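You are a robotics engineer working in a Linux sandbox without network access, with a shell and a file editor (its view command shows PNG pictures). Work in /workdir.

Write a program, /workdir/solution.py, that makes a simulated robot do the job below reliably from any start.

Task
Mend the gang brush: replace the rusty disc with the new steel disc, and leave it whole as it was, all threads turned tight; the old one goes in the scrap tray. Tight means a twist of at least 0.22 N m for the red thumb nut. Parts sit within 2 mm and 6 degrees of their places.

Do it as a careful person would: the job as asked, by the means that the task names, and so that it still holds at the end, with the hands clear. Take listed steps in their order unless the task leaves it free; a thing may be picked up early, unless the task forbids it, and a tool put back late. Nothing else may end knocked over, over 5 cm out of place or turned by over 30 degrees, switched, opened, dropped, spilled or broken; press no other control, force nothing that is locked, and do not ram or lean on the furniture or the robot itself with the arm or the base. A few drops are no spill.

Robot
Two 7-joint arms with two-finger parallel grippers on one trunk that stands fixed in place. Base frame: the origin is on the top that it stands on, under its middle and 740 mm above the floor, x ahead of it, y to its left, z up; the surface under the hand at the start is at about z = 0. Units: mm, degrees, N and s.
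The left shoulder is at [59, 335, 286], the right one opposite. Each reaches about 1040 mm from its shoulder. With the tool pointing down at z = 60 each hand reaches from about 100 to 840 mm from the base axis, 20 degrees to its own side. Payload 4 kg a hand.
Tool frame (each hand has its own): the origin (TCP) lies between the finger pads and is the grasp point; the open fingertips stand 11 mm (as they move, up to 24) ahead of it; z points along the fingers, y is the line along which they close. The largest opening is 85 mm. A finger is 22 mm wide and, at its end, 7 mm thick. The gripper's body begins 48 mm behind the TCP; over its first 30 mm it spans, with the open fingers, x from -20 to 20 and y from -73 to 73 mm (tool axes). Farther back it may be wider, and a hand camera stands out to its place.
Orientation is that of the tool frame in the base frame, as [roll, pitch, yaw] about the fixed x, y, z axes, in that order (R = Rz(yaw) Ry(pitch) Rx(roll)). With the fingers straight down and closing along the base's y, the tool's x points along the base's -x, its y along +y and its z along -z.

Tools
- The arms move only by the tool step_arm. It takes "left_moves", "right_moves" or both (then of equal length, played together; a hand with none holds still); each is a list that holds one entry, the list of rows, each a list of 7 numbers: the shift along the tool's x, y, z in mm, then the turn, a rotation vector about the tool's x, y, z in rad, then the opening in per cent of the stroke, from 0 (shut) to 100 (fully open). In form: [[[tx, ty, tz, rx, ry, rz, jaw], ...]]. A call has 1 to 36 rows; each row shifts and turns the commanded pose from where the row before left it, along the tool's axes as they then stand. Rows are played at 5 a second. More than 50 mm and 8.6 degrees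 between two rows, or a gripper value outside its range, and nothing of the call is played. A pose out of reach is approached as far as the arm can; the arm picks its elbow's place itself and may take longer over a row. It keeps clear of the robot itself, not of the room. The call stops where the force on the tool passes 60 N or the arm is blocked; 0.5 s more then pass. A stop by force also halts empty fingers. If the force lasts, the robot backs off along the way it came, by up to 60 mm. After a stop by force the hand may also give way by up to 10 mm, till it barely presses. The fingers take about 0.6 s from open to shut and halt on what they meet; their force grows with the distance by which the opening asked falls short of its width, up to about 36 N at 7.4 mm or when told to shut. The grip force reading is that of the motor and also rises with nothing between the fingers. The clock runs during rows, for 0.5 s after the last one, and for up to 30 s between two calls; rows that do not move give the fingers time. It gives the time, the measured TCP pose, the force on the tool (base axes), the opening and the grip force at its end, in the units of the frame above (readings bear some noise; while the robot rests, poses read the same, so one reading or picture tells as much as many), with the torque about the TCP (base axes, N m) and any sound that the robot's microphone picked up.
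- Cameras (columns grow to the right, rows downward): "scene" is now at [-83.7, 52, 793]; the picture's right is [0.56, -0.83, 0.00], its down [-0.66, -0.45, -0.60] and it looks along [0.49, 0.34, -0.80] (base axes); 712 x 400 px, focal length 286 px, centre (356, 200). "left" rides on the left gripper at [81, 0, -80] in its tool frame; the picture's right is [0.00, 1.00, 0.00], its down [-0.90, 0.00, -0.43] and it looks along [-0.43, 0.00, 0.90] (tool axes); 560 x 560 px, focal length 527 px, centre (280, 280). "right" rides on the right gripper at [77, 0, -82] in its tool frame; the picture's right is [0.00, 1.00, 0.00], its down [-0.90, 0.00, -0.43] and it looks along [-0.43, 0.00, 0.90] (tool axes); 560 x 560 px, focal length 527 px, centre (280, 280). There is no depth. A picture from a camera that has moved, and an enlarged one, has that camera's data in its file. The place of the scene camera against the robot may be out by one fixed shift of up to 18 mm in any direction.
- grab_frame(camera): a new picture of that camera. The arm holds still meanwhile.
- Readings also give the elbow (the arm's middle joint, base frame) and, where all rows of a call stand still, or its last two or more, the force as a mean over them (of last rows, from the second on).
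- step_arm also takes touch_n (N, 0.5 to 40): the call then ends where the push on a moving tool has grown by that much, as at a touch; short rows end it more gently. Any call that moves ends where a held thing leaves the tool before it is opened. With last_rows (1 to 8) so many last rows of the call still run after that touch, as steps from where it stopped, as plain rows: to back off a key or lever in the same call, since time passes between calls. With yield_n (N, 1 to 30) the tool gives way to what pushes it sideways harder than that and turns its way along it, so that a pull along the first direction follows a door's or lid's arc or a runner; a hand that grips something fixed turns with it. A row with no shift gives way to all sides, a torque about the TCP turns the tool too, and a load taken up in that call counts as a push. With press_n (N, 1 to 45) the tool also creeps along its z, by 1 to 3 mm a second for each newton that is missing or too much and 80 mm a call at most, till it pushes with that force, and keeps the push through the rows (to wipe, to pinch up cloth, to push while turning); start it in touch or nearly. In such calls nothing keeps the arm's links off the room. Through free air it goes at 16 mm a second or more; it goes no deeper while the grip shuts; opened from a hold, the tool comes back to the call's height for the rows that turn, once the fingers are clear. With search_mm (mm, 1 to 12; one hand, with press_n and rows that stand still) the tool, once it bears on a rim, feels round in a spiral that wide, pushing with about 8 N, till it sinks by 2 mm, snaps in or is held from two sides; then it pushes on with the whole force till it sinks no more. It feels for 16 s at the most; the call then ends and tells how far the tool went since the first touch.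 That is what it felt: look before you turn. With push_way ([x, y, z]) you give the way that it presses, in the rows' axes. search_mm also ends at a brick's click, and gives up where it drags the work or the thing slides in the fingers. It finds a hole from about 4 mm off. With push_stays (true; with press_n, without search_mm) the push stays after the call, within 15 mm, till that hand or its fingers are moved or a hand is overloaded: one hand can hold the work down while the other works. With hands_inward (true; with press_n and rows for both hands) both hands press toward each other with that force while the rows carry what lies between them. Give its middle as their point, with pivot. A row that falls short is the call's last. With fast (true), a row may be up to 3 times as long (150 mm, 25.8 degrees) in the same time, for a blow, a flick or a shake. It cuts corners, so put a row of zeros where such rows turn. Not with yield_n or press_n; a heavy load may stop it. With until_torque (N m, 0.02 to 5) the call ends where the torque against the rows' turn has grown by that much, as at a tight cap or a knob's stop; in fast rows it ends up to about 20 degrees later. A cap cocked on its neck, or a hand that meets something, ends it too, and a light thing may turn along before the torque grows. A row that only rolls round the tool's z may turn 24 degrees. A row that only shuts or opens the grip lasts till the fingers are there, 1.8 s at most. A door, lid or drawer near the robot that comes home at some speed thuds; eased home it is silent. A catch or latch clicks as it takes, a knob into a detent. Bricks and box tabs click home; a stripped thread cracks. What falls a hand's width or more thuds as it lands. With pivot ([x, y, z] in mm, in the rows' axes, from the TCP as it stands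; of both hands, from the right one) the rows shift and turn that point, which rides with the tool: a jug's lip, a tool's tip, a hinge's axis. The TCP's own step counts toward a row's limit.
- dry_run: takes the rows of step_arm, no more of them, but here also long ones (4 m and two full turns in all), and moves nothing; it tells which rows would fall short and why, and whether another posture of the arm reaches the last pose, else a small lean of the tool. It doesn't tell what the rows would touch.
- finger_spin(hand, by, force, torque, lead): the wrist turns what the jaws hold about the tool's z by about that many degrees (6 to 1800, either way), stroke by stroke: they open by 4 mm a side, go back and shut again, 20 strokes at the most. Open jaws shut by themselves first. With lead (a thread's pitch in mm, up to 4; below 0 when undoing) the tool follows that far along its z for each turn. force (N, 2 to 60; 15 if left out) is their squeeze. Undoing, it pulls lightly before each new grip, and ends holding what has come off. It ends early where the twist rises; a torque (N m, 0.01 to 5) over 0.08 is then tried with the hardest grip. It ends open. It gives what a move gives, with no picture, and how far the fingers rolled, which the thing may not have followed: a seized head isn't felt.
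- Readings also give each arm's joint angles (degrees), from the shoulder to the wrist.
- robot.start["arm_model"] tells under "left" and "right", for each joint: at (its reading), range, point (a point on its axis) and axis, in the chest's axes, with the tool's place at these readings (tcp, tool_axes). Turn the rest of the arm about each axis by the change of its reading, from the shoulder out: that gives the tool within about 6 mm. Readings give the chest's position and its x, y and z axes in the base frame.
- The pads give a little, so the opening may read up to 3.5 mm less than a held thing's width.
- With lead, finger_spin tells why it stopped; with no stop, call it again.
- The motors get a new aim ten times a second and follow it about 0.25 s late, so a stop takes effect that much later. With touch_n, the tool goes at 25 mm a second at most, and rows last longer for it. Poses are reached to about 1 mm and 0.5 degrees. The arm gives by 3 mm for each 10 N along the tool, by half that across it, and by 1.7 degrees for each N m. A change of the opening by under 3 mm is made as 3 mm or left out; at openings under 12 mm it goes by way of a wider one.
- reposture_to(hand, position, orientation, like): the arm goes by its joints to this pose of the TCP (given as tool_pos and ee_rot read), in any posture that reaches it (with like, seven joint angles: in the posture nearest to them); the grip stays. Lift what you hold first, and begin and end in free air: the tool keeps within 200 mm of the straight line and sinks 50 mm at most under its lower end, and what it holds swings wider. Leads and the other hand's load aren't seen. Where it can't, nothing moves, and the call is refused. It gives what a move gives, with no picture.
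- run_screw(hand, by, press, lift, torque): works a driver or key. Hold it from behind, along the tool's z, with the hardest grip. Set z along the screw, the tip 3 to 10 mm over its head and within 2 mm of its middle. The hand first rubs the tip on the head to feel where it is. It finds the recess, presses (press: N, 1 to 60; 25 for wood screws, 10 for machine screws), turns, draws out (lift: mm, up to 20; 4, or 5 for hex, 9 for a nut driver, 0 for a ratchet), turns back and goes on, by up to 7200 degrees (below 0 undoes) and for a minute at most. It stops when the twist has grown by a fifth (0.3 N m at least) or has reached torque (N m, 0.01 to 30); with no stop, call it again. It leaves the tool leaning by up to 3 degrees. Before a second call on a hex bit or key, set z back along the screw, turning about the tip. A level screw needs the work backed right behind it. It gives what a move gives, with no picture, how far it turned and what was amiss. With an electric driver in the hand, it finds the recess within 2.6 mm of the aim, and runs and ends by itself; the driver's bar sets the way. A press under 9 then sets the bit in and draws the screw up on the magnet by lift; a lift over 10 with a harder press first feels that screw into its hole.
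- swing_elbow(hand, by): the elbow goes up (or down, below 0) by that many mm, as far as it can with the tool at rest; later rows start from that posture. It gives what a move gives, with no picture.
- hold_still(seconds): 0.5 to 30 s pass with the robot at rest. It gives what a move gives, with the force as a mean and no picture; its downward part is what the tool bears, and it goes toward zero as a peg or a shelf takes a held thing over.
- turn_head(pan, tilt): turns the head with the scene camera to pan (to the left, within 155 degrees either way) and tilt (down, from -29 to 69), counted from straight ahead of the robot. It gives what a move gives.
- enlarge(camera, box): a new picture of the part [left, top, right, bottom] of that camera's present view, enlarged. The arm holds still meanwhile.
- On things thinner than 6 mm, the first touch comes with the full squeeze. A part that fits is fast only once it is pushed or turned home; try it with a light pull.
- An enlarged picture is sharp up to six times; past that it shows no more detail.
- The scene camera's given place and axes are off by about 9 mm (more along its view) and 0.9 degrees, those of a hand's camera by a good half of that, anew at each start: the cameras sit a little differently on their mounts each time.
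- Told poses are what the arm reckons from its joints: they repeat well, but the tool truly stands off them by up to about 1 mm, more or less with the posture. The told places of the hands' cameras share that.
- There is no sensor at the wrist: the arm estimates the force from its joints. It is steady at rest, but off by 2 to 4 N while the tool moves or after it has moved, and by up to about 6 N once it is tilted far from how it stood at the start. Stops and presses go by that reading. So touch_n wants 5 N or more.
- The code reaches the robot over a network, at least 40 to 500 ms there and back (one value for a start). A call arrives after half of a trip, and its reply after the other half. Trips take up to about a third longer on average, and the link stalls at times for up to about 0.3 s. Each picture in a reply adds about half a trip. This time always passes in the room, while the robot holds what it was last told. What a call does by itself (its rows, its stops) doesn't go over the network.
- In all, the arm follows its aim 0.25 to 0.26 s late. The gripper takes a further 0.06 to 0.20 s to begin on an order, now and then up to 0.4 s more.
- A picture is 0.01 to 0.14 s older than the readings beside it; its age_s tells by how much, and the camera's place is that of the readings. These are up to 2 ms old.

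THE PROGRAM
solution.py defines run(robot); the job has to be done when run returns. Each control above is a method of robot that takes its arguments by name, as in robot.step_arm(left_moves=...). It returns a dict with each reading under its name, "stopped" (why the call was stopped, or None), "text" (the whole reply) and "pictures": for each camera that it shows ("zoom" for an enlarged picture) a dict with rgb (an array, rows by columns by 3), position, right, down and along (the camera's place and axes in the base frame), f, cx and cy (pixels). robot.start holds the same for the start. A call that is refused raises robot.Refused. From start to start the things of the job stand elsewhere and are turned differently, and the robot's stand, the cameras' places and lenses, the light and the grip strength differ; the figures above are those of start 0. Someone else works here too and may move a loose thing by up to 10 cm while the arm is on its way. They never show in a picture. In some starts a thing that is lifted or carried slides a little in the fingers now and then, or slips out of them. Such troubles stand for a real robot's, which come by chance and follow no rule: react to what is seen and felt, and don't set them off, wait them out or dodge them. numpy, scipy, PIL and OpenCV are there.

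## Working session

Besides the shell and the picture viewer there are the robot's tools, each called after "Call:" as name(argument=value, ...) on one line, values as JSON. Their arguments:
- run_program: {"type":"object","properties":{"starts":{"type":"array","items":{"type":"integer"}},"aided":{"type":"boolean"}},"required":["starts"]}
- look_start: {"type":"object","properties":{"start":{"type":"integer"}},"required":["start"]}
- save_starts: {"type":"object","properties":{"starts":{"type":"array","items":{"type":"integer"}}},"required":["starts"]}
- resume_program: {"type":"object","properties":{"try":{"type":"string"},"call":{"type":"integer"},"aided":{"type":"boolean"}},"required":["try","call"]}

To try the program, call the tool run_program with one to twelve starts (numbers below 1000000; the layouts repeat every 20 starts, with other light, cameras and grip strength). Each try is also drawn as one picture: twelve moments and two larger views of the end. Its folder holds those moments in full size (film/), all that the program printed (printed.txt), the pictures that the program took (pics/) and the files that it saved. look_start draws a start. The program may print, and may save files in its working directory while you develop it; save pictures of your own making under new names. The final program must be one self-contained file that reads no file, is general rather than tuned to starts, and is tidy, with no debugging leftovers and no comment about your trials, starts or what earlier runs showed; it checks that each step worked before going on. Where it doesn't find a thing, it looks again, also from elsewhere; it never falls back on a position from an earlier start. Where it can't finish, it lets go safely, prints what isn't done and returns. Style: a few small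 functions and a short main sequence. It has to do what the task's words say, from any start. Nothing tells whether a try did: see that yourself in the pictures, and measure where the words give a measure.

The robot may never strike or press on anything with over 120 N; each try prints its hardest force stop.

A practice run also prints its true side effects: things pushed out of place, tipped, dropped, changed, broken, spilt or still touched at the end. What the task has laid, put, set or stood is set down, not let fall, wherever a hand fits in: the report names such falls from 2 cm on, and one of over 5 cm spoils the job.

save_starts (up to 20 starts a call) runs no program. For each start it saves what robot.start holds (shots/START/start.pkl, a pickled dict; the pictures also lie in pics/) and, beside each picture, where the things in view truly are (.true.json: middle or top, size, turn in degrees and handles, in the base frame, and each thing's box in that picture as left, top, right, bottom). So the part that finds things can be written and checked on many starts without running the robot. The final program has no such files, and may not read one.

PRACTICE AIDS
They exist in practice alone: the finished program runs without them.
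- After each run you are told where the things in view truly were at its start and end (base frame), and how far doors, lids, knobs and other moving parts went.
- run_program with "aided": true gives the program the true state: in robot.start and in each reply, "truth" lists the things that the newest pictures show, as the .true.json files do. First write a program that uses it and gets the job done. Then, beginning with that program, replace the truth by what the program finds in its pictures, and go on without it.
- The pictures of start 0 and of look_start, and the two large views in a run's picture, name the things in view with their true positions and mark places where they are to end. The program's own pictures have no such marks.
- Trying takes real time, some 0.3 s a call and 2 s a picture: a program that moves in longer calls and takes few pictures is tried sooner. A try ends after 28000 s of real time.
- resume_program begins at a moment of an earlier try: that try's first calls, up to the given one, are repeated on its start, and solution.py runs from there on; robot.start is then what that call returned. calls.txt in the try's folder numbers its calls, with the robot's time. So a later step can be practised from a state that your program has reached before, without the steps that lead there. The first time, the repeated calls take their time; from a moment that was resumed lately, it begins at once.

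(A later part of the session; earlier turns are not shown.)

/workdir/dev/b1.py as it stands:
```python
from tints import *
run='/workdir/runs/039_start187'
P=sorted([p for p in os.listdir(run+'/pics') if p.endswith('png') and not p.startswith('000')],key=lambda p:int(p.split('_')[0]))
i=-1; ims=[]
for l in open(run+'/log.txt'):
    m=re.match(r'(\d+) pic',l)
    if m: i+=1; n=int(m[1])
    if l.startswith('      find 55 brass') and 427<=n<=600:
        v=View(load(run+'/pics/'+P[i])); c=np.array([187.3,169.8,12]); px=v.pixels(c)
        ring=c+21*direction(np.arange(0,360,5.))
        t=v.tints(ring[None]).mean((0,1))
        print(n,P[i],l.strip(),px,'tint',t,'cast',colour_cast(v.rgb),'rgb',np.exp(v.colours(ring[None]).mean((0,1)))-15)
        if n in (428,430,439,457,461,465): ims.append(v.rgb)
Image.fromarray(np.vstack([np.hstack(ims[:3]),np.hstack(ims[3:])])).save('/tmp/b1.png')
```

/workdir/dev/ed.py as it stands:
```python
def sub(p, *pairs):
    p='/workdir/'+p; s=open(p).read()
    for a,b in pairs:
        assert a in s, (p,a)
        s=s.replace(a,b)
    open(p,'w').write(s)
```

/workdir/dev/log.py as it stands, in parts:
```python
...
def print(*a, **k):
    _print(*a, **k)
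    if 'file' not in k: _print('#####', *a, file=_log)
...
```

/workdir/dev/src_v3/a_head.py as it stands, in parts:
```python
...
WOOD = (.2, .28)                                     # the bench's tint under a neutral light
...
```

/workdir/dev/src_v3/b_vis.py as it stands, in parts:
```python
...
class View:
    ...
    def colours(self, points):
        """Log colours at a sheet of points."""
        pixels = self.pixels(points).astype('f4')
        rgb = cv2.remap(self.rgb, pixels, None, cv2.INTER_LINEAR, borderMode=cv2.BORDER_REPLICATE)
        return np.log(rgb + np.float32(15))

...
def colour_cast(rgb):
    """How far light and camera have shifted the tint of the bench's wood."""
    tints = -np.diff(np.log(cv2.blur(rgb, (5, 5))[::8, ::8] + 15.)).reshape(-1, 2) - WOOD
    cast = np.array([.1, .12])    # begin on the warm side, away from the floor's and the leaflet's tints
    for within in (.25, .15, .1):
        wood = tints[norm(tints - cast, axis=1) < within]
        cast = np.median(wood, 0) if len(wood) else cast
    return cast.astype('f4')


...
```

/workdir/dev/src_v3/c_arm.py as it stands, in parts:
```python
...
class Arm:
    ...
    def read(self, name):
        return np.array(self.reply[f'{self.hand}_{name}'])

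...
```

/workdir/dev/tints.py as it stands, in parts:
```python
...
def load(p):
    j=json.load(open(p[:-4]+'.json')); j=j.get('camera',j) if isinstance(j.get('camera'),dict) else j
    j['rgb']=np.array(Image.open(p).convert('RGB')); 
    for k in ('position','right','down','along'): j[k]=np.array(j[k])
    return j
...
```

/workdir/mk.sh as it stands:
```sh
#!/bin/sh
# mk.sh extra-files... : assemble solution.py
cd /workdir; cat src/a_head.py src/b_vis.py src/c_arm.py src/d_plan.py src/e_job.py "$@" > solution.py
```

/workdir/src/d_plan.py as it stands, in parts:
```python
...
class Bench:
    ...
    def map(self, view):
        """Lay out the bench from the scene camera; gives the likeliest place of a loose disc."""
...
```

View /tmp/b1.png

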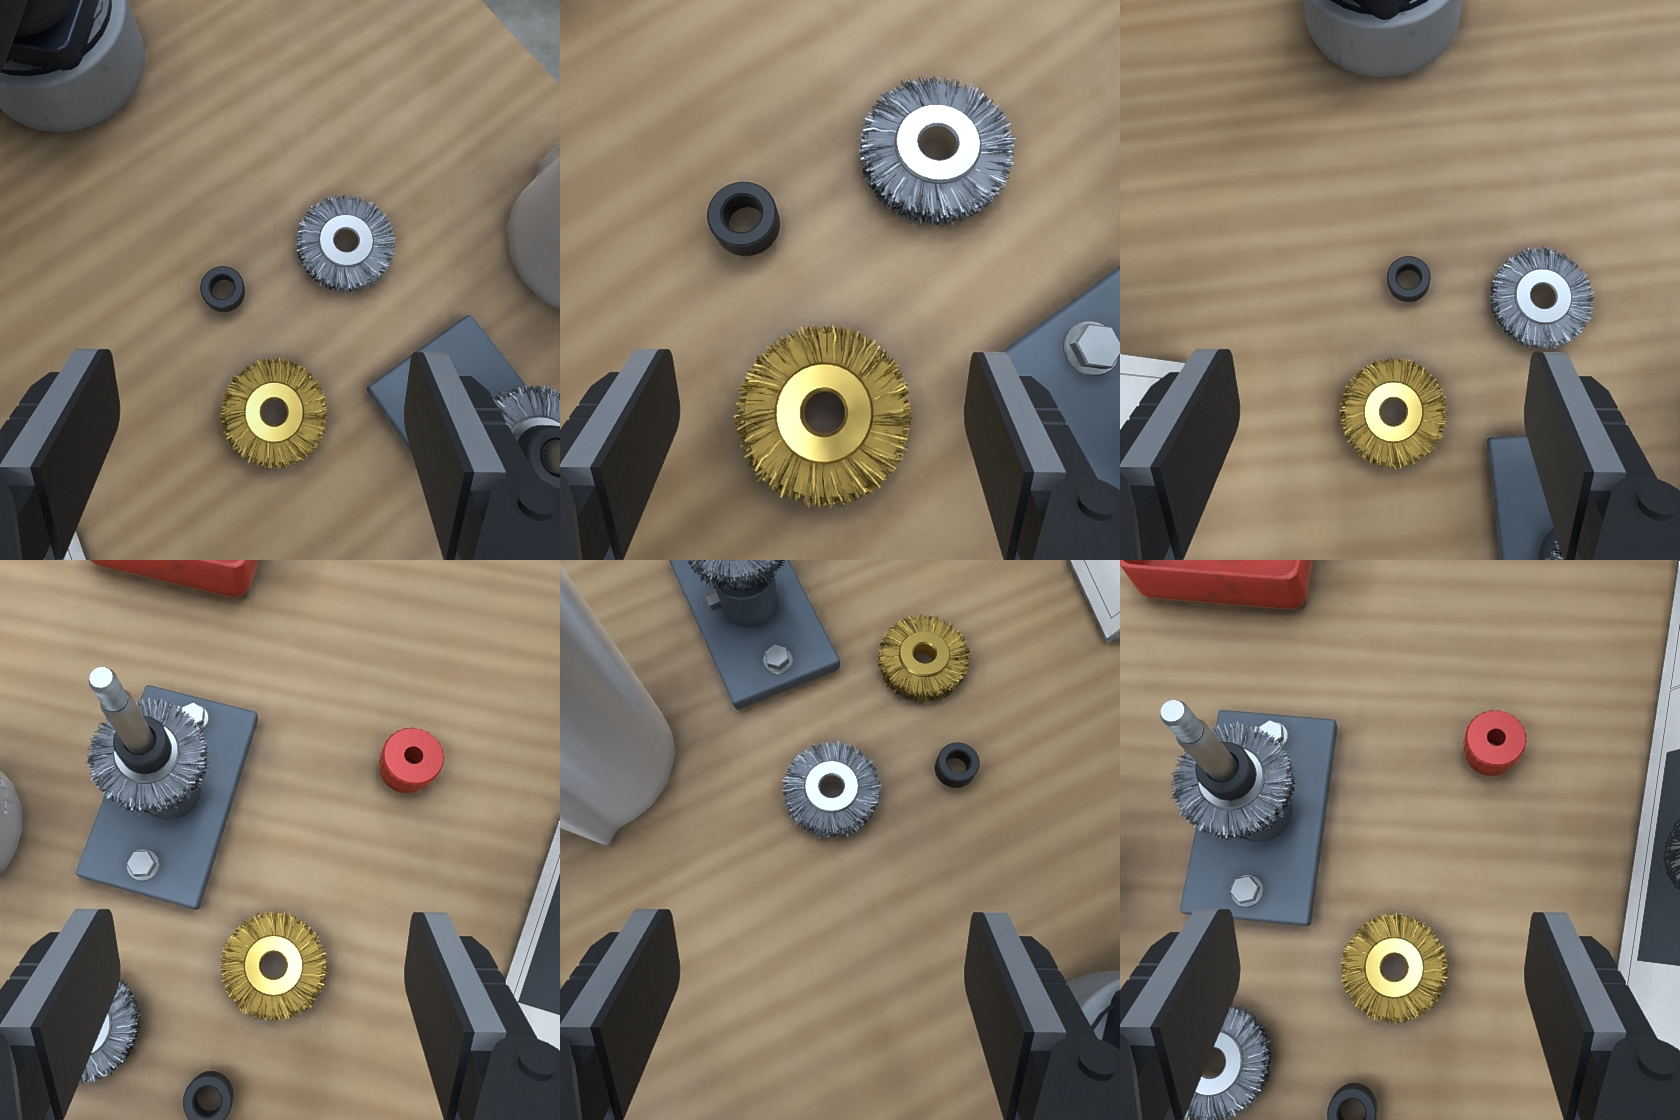

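```bash
cd /workdir/dev && cat > b2.py <<'EOF'
from tints import *
import pickle
from multiprocessing import Pool
def one(run):
    out={}
    for p in sorted(glob.glob(run+'/pics/*.png')):
        cam=p.split('_')[-1][:-4]
        if cam not in ('left','right','scene'): continue
        rgb=cv2.imread(p)[...,::-1]
        out.setdefault(cam,[]).append((p,cv2.blur(rgb,(5,5))[::8,::8].copy()))
    return run,out
if __name__=='__main__':
    R=[r for r in sorted(glob.glob('/workdir/runs/0[23][0-9]_*')) if len(glob.glob(r+'/pics/*.png'))>25]
    D=dict(Pool(2).map(one,R)); pickle.dump(D,open('/tmp/b2.pkl','wb')); print(len(D),sum(len(v) for o in D.values() for v in o.values()))
EOF
time python b2.py; cat > b3.py <<'EOF'
from tints import *
import pickle
D=pickle.load(open('/tmp/b2.pkl','rb'))
def old(small):
    tints=-np.diff(np.log(small+15.)).reshape(-1,2)-WOOD; cast=np.array([.1,.12])
    for within in (.25,.15,.1):
        wood=tints[norm(tints-cast,axis=1)<within]; cast=np.median(wood,0) if len(wood) else cast
    return cast
T={}
for run,o in D.items():
    for cam,L in o.items():
        C=np.array([old(s) for _,s in L]); m=np.median(C,0); T[run,cam]=m
        bad=(norm(C-m,axis=1)>.08)
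        if bad.sum() and len(L)>5: print(run[14:],cam,m,len(L),bad.sum(),*C[bad][:4])
pickle.dump(T,open('/tmp/b3.pkl','wb'))
for cam in ('left','right','scene'):
    M=np.array([v for (r,c),v in T.items() if c==cam and (len(D[r][c])>10 or c=='scene')]); print(cam,len(M),np.percentile(M,[0,2,10,50,90,98,100],axis=0).T,np.corrcoef(M.T)[0,1])
EOF
python b3.py | cut -c1-170 | tail -70
```

```text
92 7752
024_start4 left [ 0.03  0.05] 599 2 [-0.08  0.06] [-0.09  0.05]
039_start187 left [-0.09 -0.09] 32 9 [-0.08  0.24] [-0.08  0.24] [-0.08  0.24] [-0.08  0.24]
left 45 [[-0.09 -0.07 -0.05 -0.01  0.03  0.03  0.04]
 [-0.09 -0.09 -0.06 -0.01  0.03  0.07  0.07]] 0.8440161217971586
right 62 [[-0.07 -0.06 -0.04 -0.00  0.05  0.12  0.14]
 [-0.07 -0.05 -0.05  0.00  0.05  0.07  0.09]] 0.8081964349260488
scene 91 [[-0.08 -0.06 -0.04 -0.01  0.03  0.05  0.06]
 [-0.06 -0.06 -0.05  0.00  0.04  0.07  0.09]] 0.7372963502401744
real	1m17.117s
user	2m8.181s
sys	0m8.760s
```

```bash
cd /workdir/dev && cat > b4.py <<'EOF'
from tints import *
import pickle
from multiprocessing import Pool
D=pickle.load(open('/tmp/b2.pkl','rb')); T=pickle.load(open('/tmp/b3.pkl','rb'))
def shiftm(tints,cast,radii):
    for within in radii:
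        wood=tints[norm(tints-cast,axis=1)<within]; cast=np.median(wood,0) if len(wood) else cast
    return cast
def old(t): return shiftm(t,np.array([.1,.12]),(.25,.15,.1))
def diag(t): return shiftm(t[abs(t[:,0]-t[:,1])<.15],np.array([.1,.12]),(.25,.15,.1))
def diag2(t): return shiftm(t[abs(t[:,0]-t[:,1])<.15],np.array([.07,.07]),(.25,.15,.1))
def mid(t): return shiftm(t,np.array([.03,.03]),(.2,.15,.1))
def warm(t,q=97):
    t=t[abs(t[:,0]-t[:,1])<.15]
    return shiftm(t,np.full(2,np.clip(np.percentile(t.mean(1),q),-.05,.1)),(.2,.15,.1))
def warm2(t):
    return shiftm(t,np.full(2,np.clip(np.percentile(t.min(1),90),-.05,.1)),(.2,.15,.1))
F=(old,diag,diag2,mid,warm,warm2)
items=[(k,p,s) for k in T for p,s in D[k[0]][k[1]] if len(D[k[0]][k[1]])>10 or k[1]=='scene']
items=[x for x in items if '024_start4' not in x[1] and '/000_' not in x[1]][::2]
def one(c):
    bad=np.zeros(len(F),int)
    for k,p,s in items:
        d=(np.array(c)-T[k])*1.13 if c else np.zeros(2)
        s=np.clip(s*np.exp([d[0],0,-d[1]]),0,255); t=-np.diff(np.log(s+15.)).reshape(-1,2)-WOOD
        bad+=[norm(f(t)-(c or T[k]))>.07 for f in F]
    return c,bad
if __name__=='__main__':
    print(len(items),[f.__name__ for f in F])
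    for r in Pool(2).imap(one,[None,(-.14,-.14),(-.1,-.1),(.14,.09),(.18,.15),(-.06,.04),(.08,-.03)]): print(*r,flush=True)
EOF
time python b4.py
```

```text
3093 ['old', 'diag', 'diag2', 'mid', 'warm', 'warm2']
None [  4   0   9  10   0   8]
(-0.14, -0.14) [ 3005  1763    71   410     0     0]
(-0.1, -0.1) [ 1458    99     0     0     0     0]
(0.14, 0.09) [  96   92  219  226    3   18]
(0.18, 0.15) [  247   243   616  1811   219   222]
(-0.06, 0.04) [   0    0    0    0    0  117]
(0.08, -0.03) [  0   1   1   0   1  60]
real	1m24.441s
user	2m43.694s
sys	0m0.541s
```

```bash
cd /workdir/dev && python - <<'EOF'
from ed import sub
sub('src/b_vis.py',('''    """How far light and camera have shifted the tint of the bench's wood."""
''','''    """How far light and camera have shifted the tint of the bench's wood, the warmest of the plain colours."""
'''),('''    cast = np.array([.1, .12])    # begin on the warm side, away from the floor's and the leaflet's tints
    for within in (.25, .15, .1):
''','''    tints = tints[abs(tints[:, 0] - tints[:, 1]) < .15]    # neither brass, rust nor red
    cast = np.clip(np.percentile(tints.mean(1), [97, 97]), -.05, .1)
    for within in (.2, .15, .1):
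'''))
EOF
cd .. && sh mk.sh && cd dev && python b1.py | head -18 | cut -c1-190; cat > b5.py <<'EOF'
import re,glob,numpy as np
# every miss of find, with whether the same thing was next found within 4 mm of that place
for f in sorted(glob.glob('../runs/03[4-9]*/log.txt')):
    L=open(f).read().split('\n'); F=[]
    for i,l in enumerate(L):
        m=re.match(r' +find (\d+) (\w+) \[(.*?)\] (\d+) -> (None|\[.*?\]) (\S+)',l)
        if m:
            near=np.array(m[3].split(),float); F.append((i,m[1],m[2],near,int(m[4]),None if m[5]=='None' else near[:2]+np.array(m[5][1:-1].split(),float),m[6]))
    for k,(i,w,c,near,reach,r,s) in enumerate(F):
        who=next(x for x in L[i::-1] if ' pic ' in x).split()[3]
        if r is None and 'identify' not in who and 'search' not in who and 'find_again' not in who:
            nxt=next((x for x in F[k:] if x[1:3]==(w,c) and x[5] is not None),None)
            print(f[8:-8],i,who,w,c,near,reach,s,'next found',nxt and (np.linalg.norm(nxt[5]-near[:2]).round(),nxt[3][2]))
        elif r is not None and float(s)<.62: print('   low',f[8:-8],i,who,w,c,near,reach,s)
EOF
python b5.py
```

```text
428 479_left.png find 55 brass [187.1 168.7  12. ] 130 -> [0.  1.3] 0.95 [ 281.29  418.47] tint [ 0.21  0.63] cast [-0.09 -0.10] rgb [ 133.42  116.18   61.89]
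430 481_left.png find 55 brass [187.1 170.   12. ] 15 -> None -0.00 [ 276.52  420.76] tint [ 0.22  0.66] cast [-0.09 -0.10] rgb [ 133.41  114.91   58.96]
435 486_left.png find 55 brass [183.2 283.1  88. ] 3 -> None -0.00 [ 115.04  286.60] tint [ 0.21  0.62] cast [-0.09 -0.09] rgb [ 143.24  125.23   67.51]
437 488_left.png find 55 brass [190. 170.  12.] 170 -> [-2.5 -0.4] 0.93 [ 282.98  230.29] tint [ 0.20  0.63] cast [-0.08 -0.09] rgb [ 155.17  135.94   73.20]
439 490_left.png find 55 brass [187.5 169.6  12. ] 10 -> [-0.4  0. ] 0.96 [ 281.17  418.27] tint [ 0.21  0.62] cast [-0.08 -0.09] rgb [ 134.69  117.08   63.06]
443 494_left.png find 55 brass [187.  169.6  12. ] 130 -> [0.  0.4] 0.96 [ 279.64  417.17] tint [ 0.21  0.62] cast [-0.09 -0.10] rgb [ 144.56  126.32   69.45]
445 496_left.png find 55 brass [187. 170.  12.] 15 -> None -0.00 [ 276.34  418.34] tint [ 0.22  0.64] cast [-0.09 -0.10] rgb [ 128.09  110.81   58.22]
450 502_left.png find 55 brass [183.2 283.1  88. ] 3 -> None -0.00 [ 115.43  287.48] tint [ 0.21  0.64] cast [-0.09 -0.09] rgb [ 139.87  122.07   64.39]
452 504_left.png find 55 brass [190. 170.  12.] 170 -> [-3.  -0.8] 0.93 [ 283.53  229.36] tint [ 0.21  0.64] cast [-0.08 -0.09] rgb [ 133.62  116.49   61.19]
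457 509_left.png find 55 brass [187.  169.2  12. ] 10 -> None -0.00 [ 281.35  412.54] tint [ 0.21  0.64] cast [-0.09 -0.10] rgb [ 142.56  124.11   65.58]
461 513_left.png find 55 brass [ 90. 190.  12.] 170 -> [ 97.6 -19.4] 0.62 [ 368.78   97.44] tint [ 0.20  0.61] cast [-0.09 -0.09] rgb [ 144.22  126.55   69.01]
465 517_left.png find 55 brass [187.6 170.6  12. ] 10 -> None -0.00 [ 282.03  414.68] tint [ 0.21  0.66] cast [-0.09 -0.10] rgb [ 131.48  114.11   58.97]
467 519_left.png find 55 brass [170. 270.  12.] 170 -> None -0.00 [ 380.10  392.66] tint [ 0.18  0.49] cast [-0.09 -0.10] rgb [ 109.24   97.81   61.09]
471 524_left.png find 55 brass [170.  70.  12.] 170 -> [17.8 99.9] 0.82 [ 100.07  261.24] tint [ 0.21  0.62] cast [-0.08 -0.09] rgb [ 134.61  117.11   62.22]
475 528_left.png find 55 brass [187.8 169.9  12. ] 10 -> None -0.00 [ 280.79  415.07] tint [ 0.21  0.65] cast [-0.09 -0.10] rgb [ 132.91  115.35   59.95]
477 530_left.png find 55 brass [290. 190.  12.] 170 -> None -0.00 [ 156.92  378.22] tint [ 0.21  0.65] cast [-0.09 -0.10] rgb [ 126.66  110.18   57.18]
480 533_left.png find 55 brass [270.  90.  12.] 170 -> None -0.00 [  79.11  216.63] tint [ 0.20  0.63] cast [-0.09 -0.10] rgb [ 141.60  124.39   67.16]
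488 541_left.png find 55 brass [270. 290.  12.] 170 -> None -0.00 [ 159.40  483.11] tint [ 0.21  0.62] cast [-0.09 -0.10] rgb [ 115.93  100.46   53.40]
   low 034_start120 14 survey>search>look_at 34 red [270. 370. 132.] 170 0.60
   low 034_start120 339 take 55 rusty [254.  352.6  64. ] 3 0.52
   low 034_start123 347 take 55 rusty [324.1 424.7  64. ] 3 0.61
   low 034_start125 12 survey>search>look_at 34 red [ 90. 210. 132.] 170 0.61
   low 034_start125 494 unstack>identify>look_at 55 rusty [112.6 211.5  64. ] 4 0.59
   low 034_start125 500 take 55 rusty [113.9 211.8  64. ] 3 0.61
   low 034_start125 503 take 55 rusty [113.3 211.2  64. ] 3 0.46
   low 034_start126 383 take 55 rusty [184.8 282.   64. ] 3 0.57
   low 034_start131 322 take 55 rusty [220.  318.9  64. ] 3 0.53
034_start132 460 take 55 grey [308.7 411.8  12. ] 15 -0.00 next found (np.float64(97.0), np.float64(12.0))
   low 034_start135 404 take 55 rusty [148.6 247.5  64. ] 3 0.52
034_start135 435 take 55 grey [ 43.4 139.9  12. ] 15 -0.00 next found (np.float64(58.0), np.float64(12.0))
   low 034_start137 346 take 55 rusty [254.2 353.8  64. ] 3 0.57
   low 035_start141 11 survey>search>look_at 34 red [170. 270. 132.] 170 0.57
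   low 035_start141 342 take 55 rusty [184.3 281.7  64. ] 3 0.48
   low 035_start142 14 survey>search>look_at 34 red [310. 410. 132.] 170 0.59
   low 035_start142 326 take 55 rusty [327.1 423.   64. ] 3 0.56
   low 035_start144 356 take 55 rusty [183.8 282.1  64. ] 3 0.52
   low 035_start147 360 take 55 rusty [184.6 282.7  64. ] 3 0.51
   low 035_start148 354 take 55 rusty [183.4 282.2  64. ] 3 0.61
   low 035_start148 357 take 55 rusty [183.  282.2  64. ] 3 0.51
   low 035_start149 11 survey>search>look_at 34 red [170. 270. 132.] 170 0.60
   low 035_start149 353 take 55 rusty [186.5 282.8  64. ] 3 0.50
035_start149 434 take 55 brass [-89.2 130.4  12. ] 15 -0.00 next found (np.float64(53.0), np.float64(12.0))
   low 035_start150 327 take 55 rusty [255.2 352.3  64. ] 3 0.48
   low 035_start154 371 take 55 rusty [185.5 283.5  64. ] 3 0.47
   low 035_start156 12 survey>search>look_at 34 red [230. 350. 132.] 170 0.61
   low 035_start156 327 take 55 rusty [255.1 352.2  64. ] 3 0.53
   low 035_start158 324 take 55 rusty [324.8 423.1  64. ] 3 0.59
   low 035_start159 378 take 55 rusty [184.8 282.8  64. ] 3 0.52
   low 036_start160 344 take 55 rusty [254.2 354.3  64. ] 3 0.59
   low 036_start161 11 survey>search>look_at 34 red [190. 270. 132.] 170 0.61
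   low 036_start161 338 take 55 rusty [182.2 281.5  64. ] 3 0.48
   low 036_start162 14 survey>search>look_at 34 red [330. 410. 132.] 170 0.61
   low 036_start162 326 take 55 rusty [324.5 423.8  64. ] 3 0.49
   low 036_start163 13 survey>search>look_at 34 red [310. 410. 132.] 170 0.60
   low 036_start163 314 unstack>take 24 grey [326.1 426.9  76. ] 3 0.60
   low 036_start163 345 take 55 rusty [326.2 422.7  64. ] 3 0.54
   low 036_start164 348 unstack>identify>look_at 55 rusty [183.3 282.9  64. ] 4 0.59
   low 036_start164 356 take 55 rusty [184.3 281.9  64. ] 3 0.53
   low 036_start165 476 take 55 rusty [114.4 210.8  64. ] 3 0.53
   low 036_start166 369 take 55 rusty [186.6 283.2  64. ] 3 0.55
   low 036_start167 284 turn_over>take 34 red [206.  227.8  20. ] 15 0.54
   low 036_start167 492 take 55 rusty [183.8 282.8  64. ] 3 0.46
036_start167 524 take 55 grey [  1.5 246.5  12. ] 15 -0.00 next found (np.float64(55.0), np.float64(12.0))
   low 036_start168 365 take 55 rusty [184.3 283.1  64. ] 3 0.56
   low 036_start169 11 survey>search>look_at 34 red [170. 290. 132.] 170 0.61
   low 036_start169 368 take 55 rusty [182.7 282.5  64. ] 3 0.53
   low 036_start171 325 take 55 rusty [219.8 317.8  64. ] 3 0.55
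036_start171 385 take 24 grey [269.6 211.3  12. ] 15 -0.00 next found (np.float64(62.0), np.float64(12.0))
   low 038_start170 335 take 55 rusty [254.5 353.6  64. ] 3 0.50
   low 038_start171 317 take 55 rusty [220.1 318.   64. ] 3 0.53
   low 038_start172 322 take 55 rusty [397.9 494.3  64. ] 3 0.58
   low 038_start175 385 take 55 rusty [148.2 249.   64. ] 3 0.58
   low 038_start177 332 take 55 rusty [254.5 354.7  64. ] 3 0.51
038_start178 495 take 55 brass [248.3 210.9  12. ] 15 -0.00 next found (np.float64(82.0), np.float64(12.0))
038_start179 348 take 55 rusty [184.1 281.9  64. ] 3 0.44 next found (np.float64(208.0), np.float64(16.0))
   low 038_start180 14 survey>search>look_at 34 red [250. 370. 132.] 170 0.59
   low 038_start180 27 survey>search>look_at 55 grey [330. 410.  12.] 170 0.58
   low 038_start180 339 take 55 rusty [253.9 355.   64. ] 3 0.51
   low 038_start191 315 take 55 rusty [219.8 317.6  64. ] 3 0.51
   low 039_start174 353 unstack>take 24 grey [182.8 280.2  76. ] 3 0.57
   low 039_start174 384 take 55 rusty [185.8 282.8  64. ] 3 0.53
039_start174 552 take 55 grey [-30.4 150.   12. ] 15 -0.00 next found (np.float64(90.0), np.float64(12.0))
   low 039_start185 378 take 55 rusty [114.  212.2  64. ] 3 0.60
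039_start185 433 take 24 grey [149.1  70.4  12. ] 15 -0.00 next found (np.float64(61.0), np.float64(12.0))
   low 039_start186 370 take 55 rusty [184.8 282.9  64. ] 3 0.56
   low 039_start187 373 take 55 rusty [183.2 281.7  64. ] 3 0.48
039_start187 472 take 55 brass [187.1 170.   12. ] 15 -0.00 next found (np.float64(1.0), np.float64(12.0))
039_start187 493 take 55 brass [187. 170.  12.] 15 -0.00 next found (np.float64(1.0), np.float64(12.0))
   low 039_start189 11 survey>search>look_at 34 red [190. 270. 132.] 170 0.61
   low 039_start189 375 take 55 rusty [184.  282.2  64. ] 3 0.54
   low 039_start194 381 take 55 rusty [184.8 282.5  64. ] 3 0.50
039_start194 486 take 24 grey [-51.2 210.   12. ] 15 -0.00 next found (np.float64(83.0), np.float64(12.0))
   low 039_start195 419 take 55 rusty [147.2 247.8  64. ] 3 0.57
   low 039_start197 14 survey>search>look_at 34 red [250. 370. 132.] 170 0.56
   low 039_start197 339 take 55 rusty [254.5 354.3  64. ] 3 0.54
   low 039_start199 372 take 55 rusty [184.  282.9  64. ] 3 0.52
```

```bash
cd /workdir/dev && cat > b6.py <<'EOF'
import re,glob,numpy as np,collections
S=collections.defaultdict(list)
for f in sorted(glob.glob('../runs/02[5-9]*/log.txt')+glob.glob('../runs/03*/log.txt')):
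    who=''
    for l in open(f):
        if ' pic ' in l: who=l.split()[3] if len(l.split())>3 else ''
        m=re.match(r' +find (\d+) (\w+) \[(.*?)\] (\d+) -> (None|\[.*?\]) (\S+)',l)
        if m and m[5]!='None':
            w=who.split('>'); w=[x for x in w if x not in ('look_at','unstack','_run','park','scrap')]
            S[(m[1],m[2],w[-1] if w else '',m[4])].append(float(m[6]))
for k,v in sorted(S.items()): print(k,len(v),np.percentile(v,[0,2,10,50]).round(2))
EOF
python b6.py
```

```text
('12', 'None', 'measure_spindle', '4') 78 [0.92 0.94 0.95 0.97]
('24', 'grey', 'find_again', '3') 2 [0.83 0.83 0.84 0.86]
('24', 'grey', 'identify', '4') 134 [0.75 0.79 0.81 0.88]
('24', 'grey', 'search', '10') 13 [0.88 0.88 0.88 0.9 ]
('24', 'grey', 'search', '170') 13 [0.72 0.72 0.72 0.75]
('24', 'grey', 'set_down', '25') 132 [0.85 0.86 0.87 0.89]
('24', 'grey', 'take', '130') 143 [0.85 0.86 0.88 0.89]
('24', 'grey', 'take', '15') 140 [0.87 0.88 0.89 0.91]
('24', 'grey', 'take', '3') 272 [0.57 0.65 0.72 0.85]
('24', 'grey', 'thread_on', '12') 278 [0.71 0.74 0.76 0.8 ]
('24', 'grey', 'thread_on', '4') 130 [0.78 0.82 0.85 0.91]
('34', 'red', 'find_again', '10') 10 [0.7  0.7  0.7  0.88]
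('34', 'red', 'search', '10') 82 [0.71 0.75 0.88 0.9 ]
('34', 'red', 'search', '170') 82 [0.56 0.57 0.6  0.64]
('34', 'red', 'set_down', '25') 69 [0.79 0.8  0.82 0.88]
('34', 'red', 'sits_low', '10') 64 [0.71 0.71 0.73 0.77]
('34', 'red', 'survey', '10') 69 [0.7  0.71 0.73 0.77]
('34', 'red', 'take', '130') 78 [0.63 0.7  0.9  0.91]
('34', 'red', 'take', '15') 78 [0.46 0.52 0.89 0.91]
('34', 'red', 'thread_on', '12') 128 [0.73 0.74 0.75 0.8 ]
('34', 'red', 'thread_on', '4') 64 [0.84 0.84 0.85 0.87]
('55', 'brass', 'identify', '4') 67 [0.82 0.85 0.87 0.91]
('55', 'brass', 'search', '10') 8 [0.82 0.83 0.87 0.96]
('55', 'brass', 'search', '170') 11 [0.62 0.64 0.74 0.93]
('55', 'brass', 'set_down', '25') 66 [0.77 0.79 0.82 0.87]
('55', 'brass', 'take', '130') 72 [0.77 0.78 0.82 0.9 ]
('55', 'brass', 'take', '15') 68 [0.79 0.81 0.88 0.95]
('55', 'brass', 'take', '3') 134 [0.71 0.9  0.91 0.94]
('55', 'brass', 'thread_on', '12') 124 [0.9  0.9  0.93 0.95]
('55', 'brass', 'thread_on', '4') 65 [0.89 0.91 0.92 0.94]
('55', 'grey', 'find_again', '3') 1 [0.97 0.97 0.97 0.97]
('55', 'grey', 'identify', '4') 67 [0.88 0.89 0.93 0.97]
('55', 'grey', 'search', '10') 79 [0.88 0.89 0.91 0.95]
('55', 'grey', 'search', '170') 81 [0.58 0.6  0.76 0.82]
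('55', 'grey', 'set_down', '25') 77 [0.87 0.88 0.89 0.93]
('55', 'grey', 'take', '130') 156 [0.77 0.87 0.89 0.94]
('55', 'grey', 'take', '15') 146 [0.65 0.68 0.9  0.96]
('55', 'grey', 'take', '3') 136 [0.87 0.95 0.96 0.97]
('55', 'grey', 'thread_on', '12') 229 [0.87 0.88 0.9  0.94]
('55', 'grey', 'thread_on', '4') 131 [0.78 0.8  0.84 0.92]
('55', 'rusty', 'identify', '4') 66 [0.59 0.59 0.64 0.71]
('55', 'rusty', 'set_down', '25') 66 [0.73 0.75 0.76 0.8 ]
('55', 'rusty', 'take', '3') 129 [0.45 0.47 0.5  0.63]
```

```bash
cd /workdir && sh mk.sh && cp solution.py dev/clean_v3.py && awk 'length>120{print FILENAME": "FNR": "length}' solution.py; grep -c 'harness\|open(\|truth' solution.py; python -c "import solution"; tail -22 solution.py
```

```text
0
            shift(bench, part, 'bench')
    bench.rest()


def run(robot):
    bench = Bench(robot)
    try:
        nut, new = survey(bench)
        shift(bench, nut, 'bench')
        rusty, aside = unstack(bench)
        shift(bench, rusty, 'tray')
        new.seat, rusty.seat = rusty.seat, None
        for part in [new] + aside:
            shift(bench, part, 'spindle')
        fasten(bench, nut)
        print('The brush is mended.')
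    except (Setback, DeadEnd) as why:
        print(f'Not done: {why}.', *(f'{part.name}: {part.place};' for part in bench.parts))
    try:
        withdraw(bench)
    except (Setback, DeadEnd) as why:
        print(f'The arm is not back at rest: {why}.')
```

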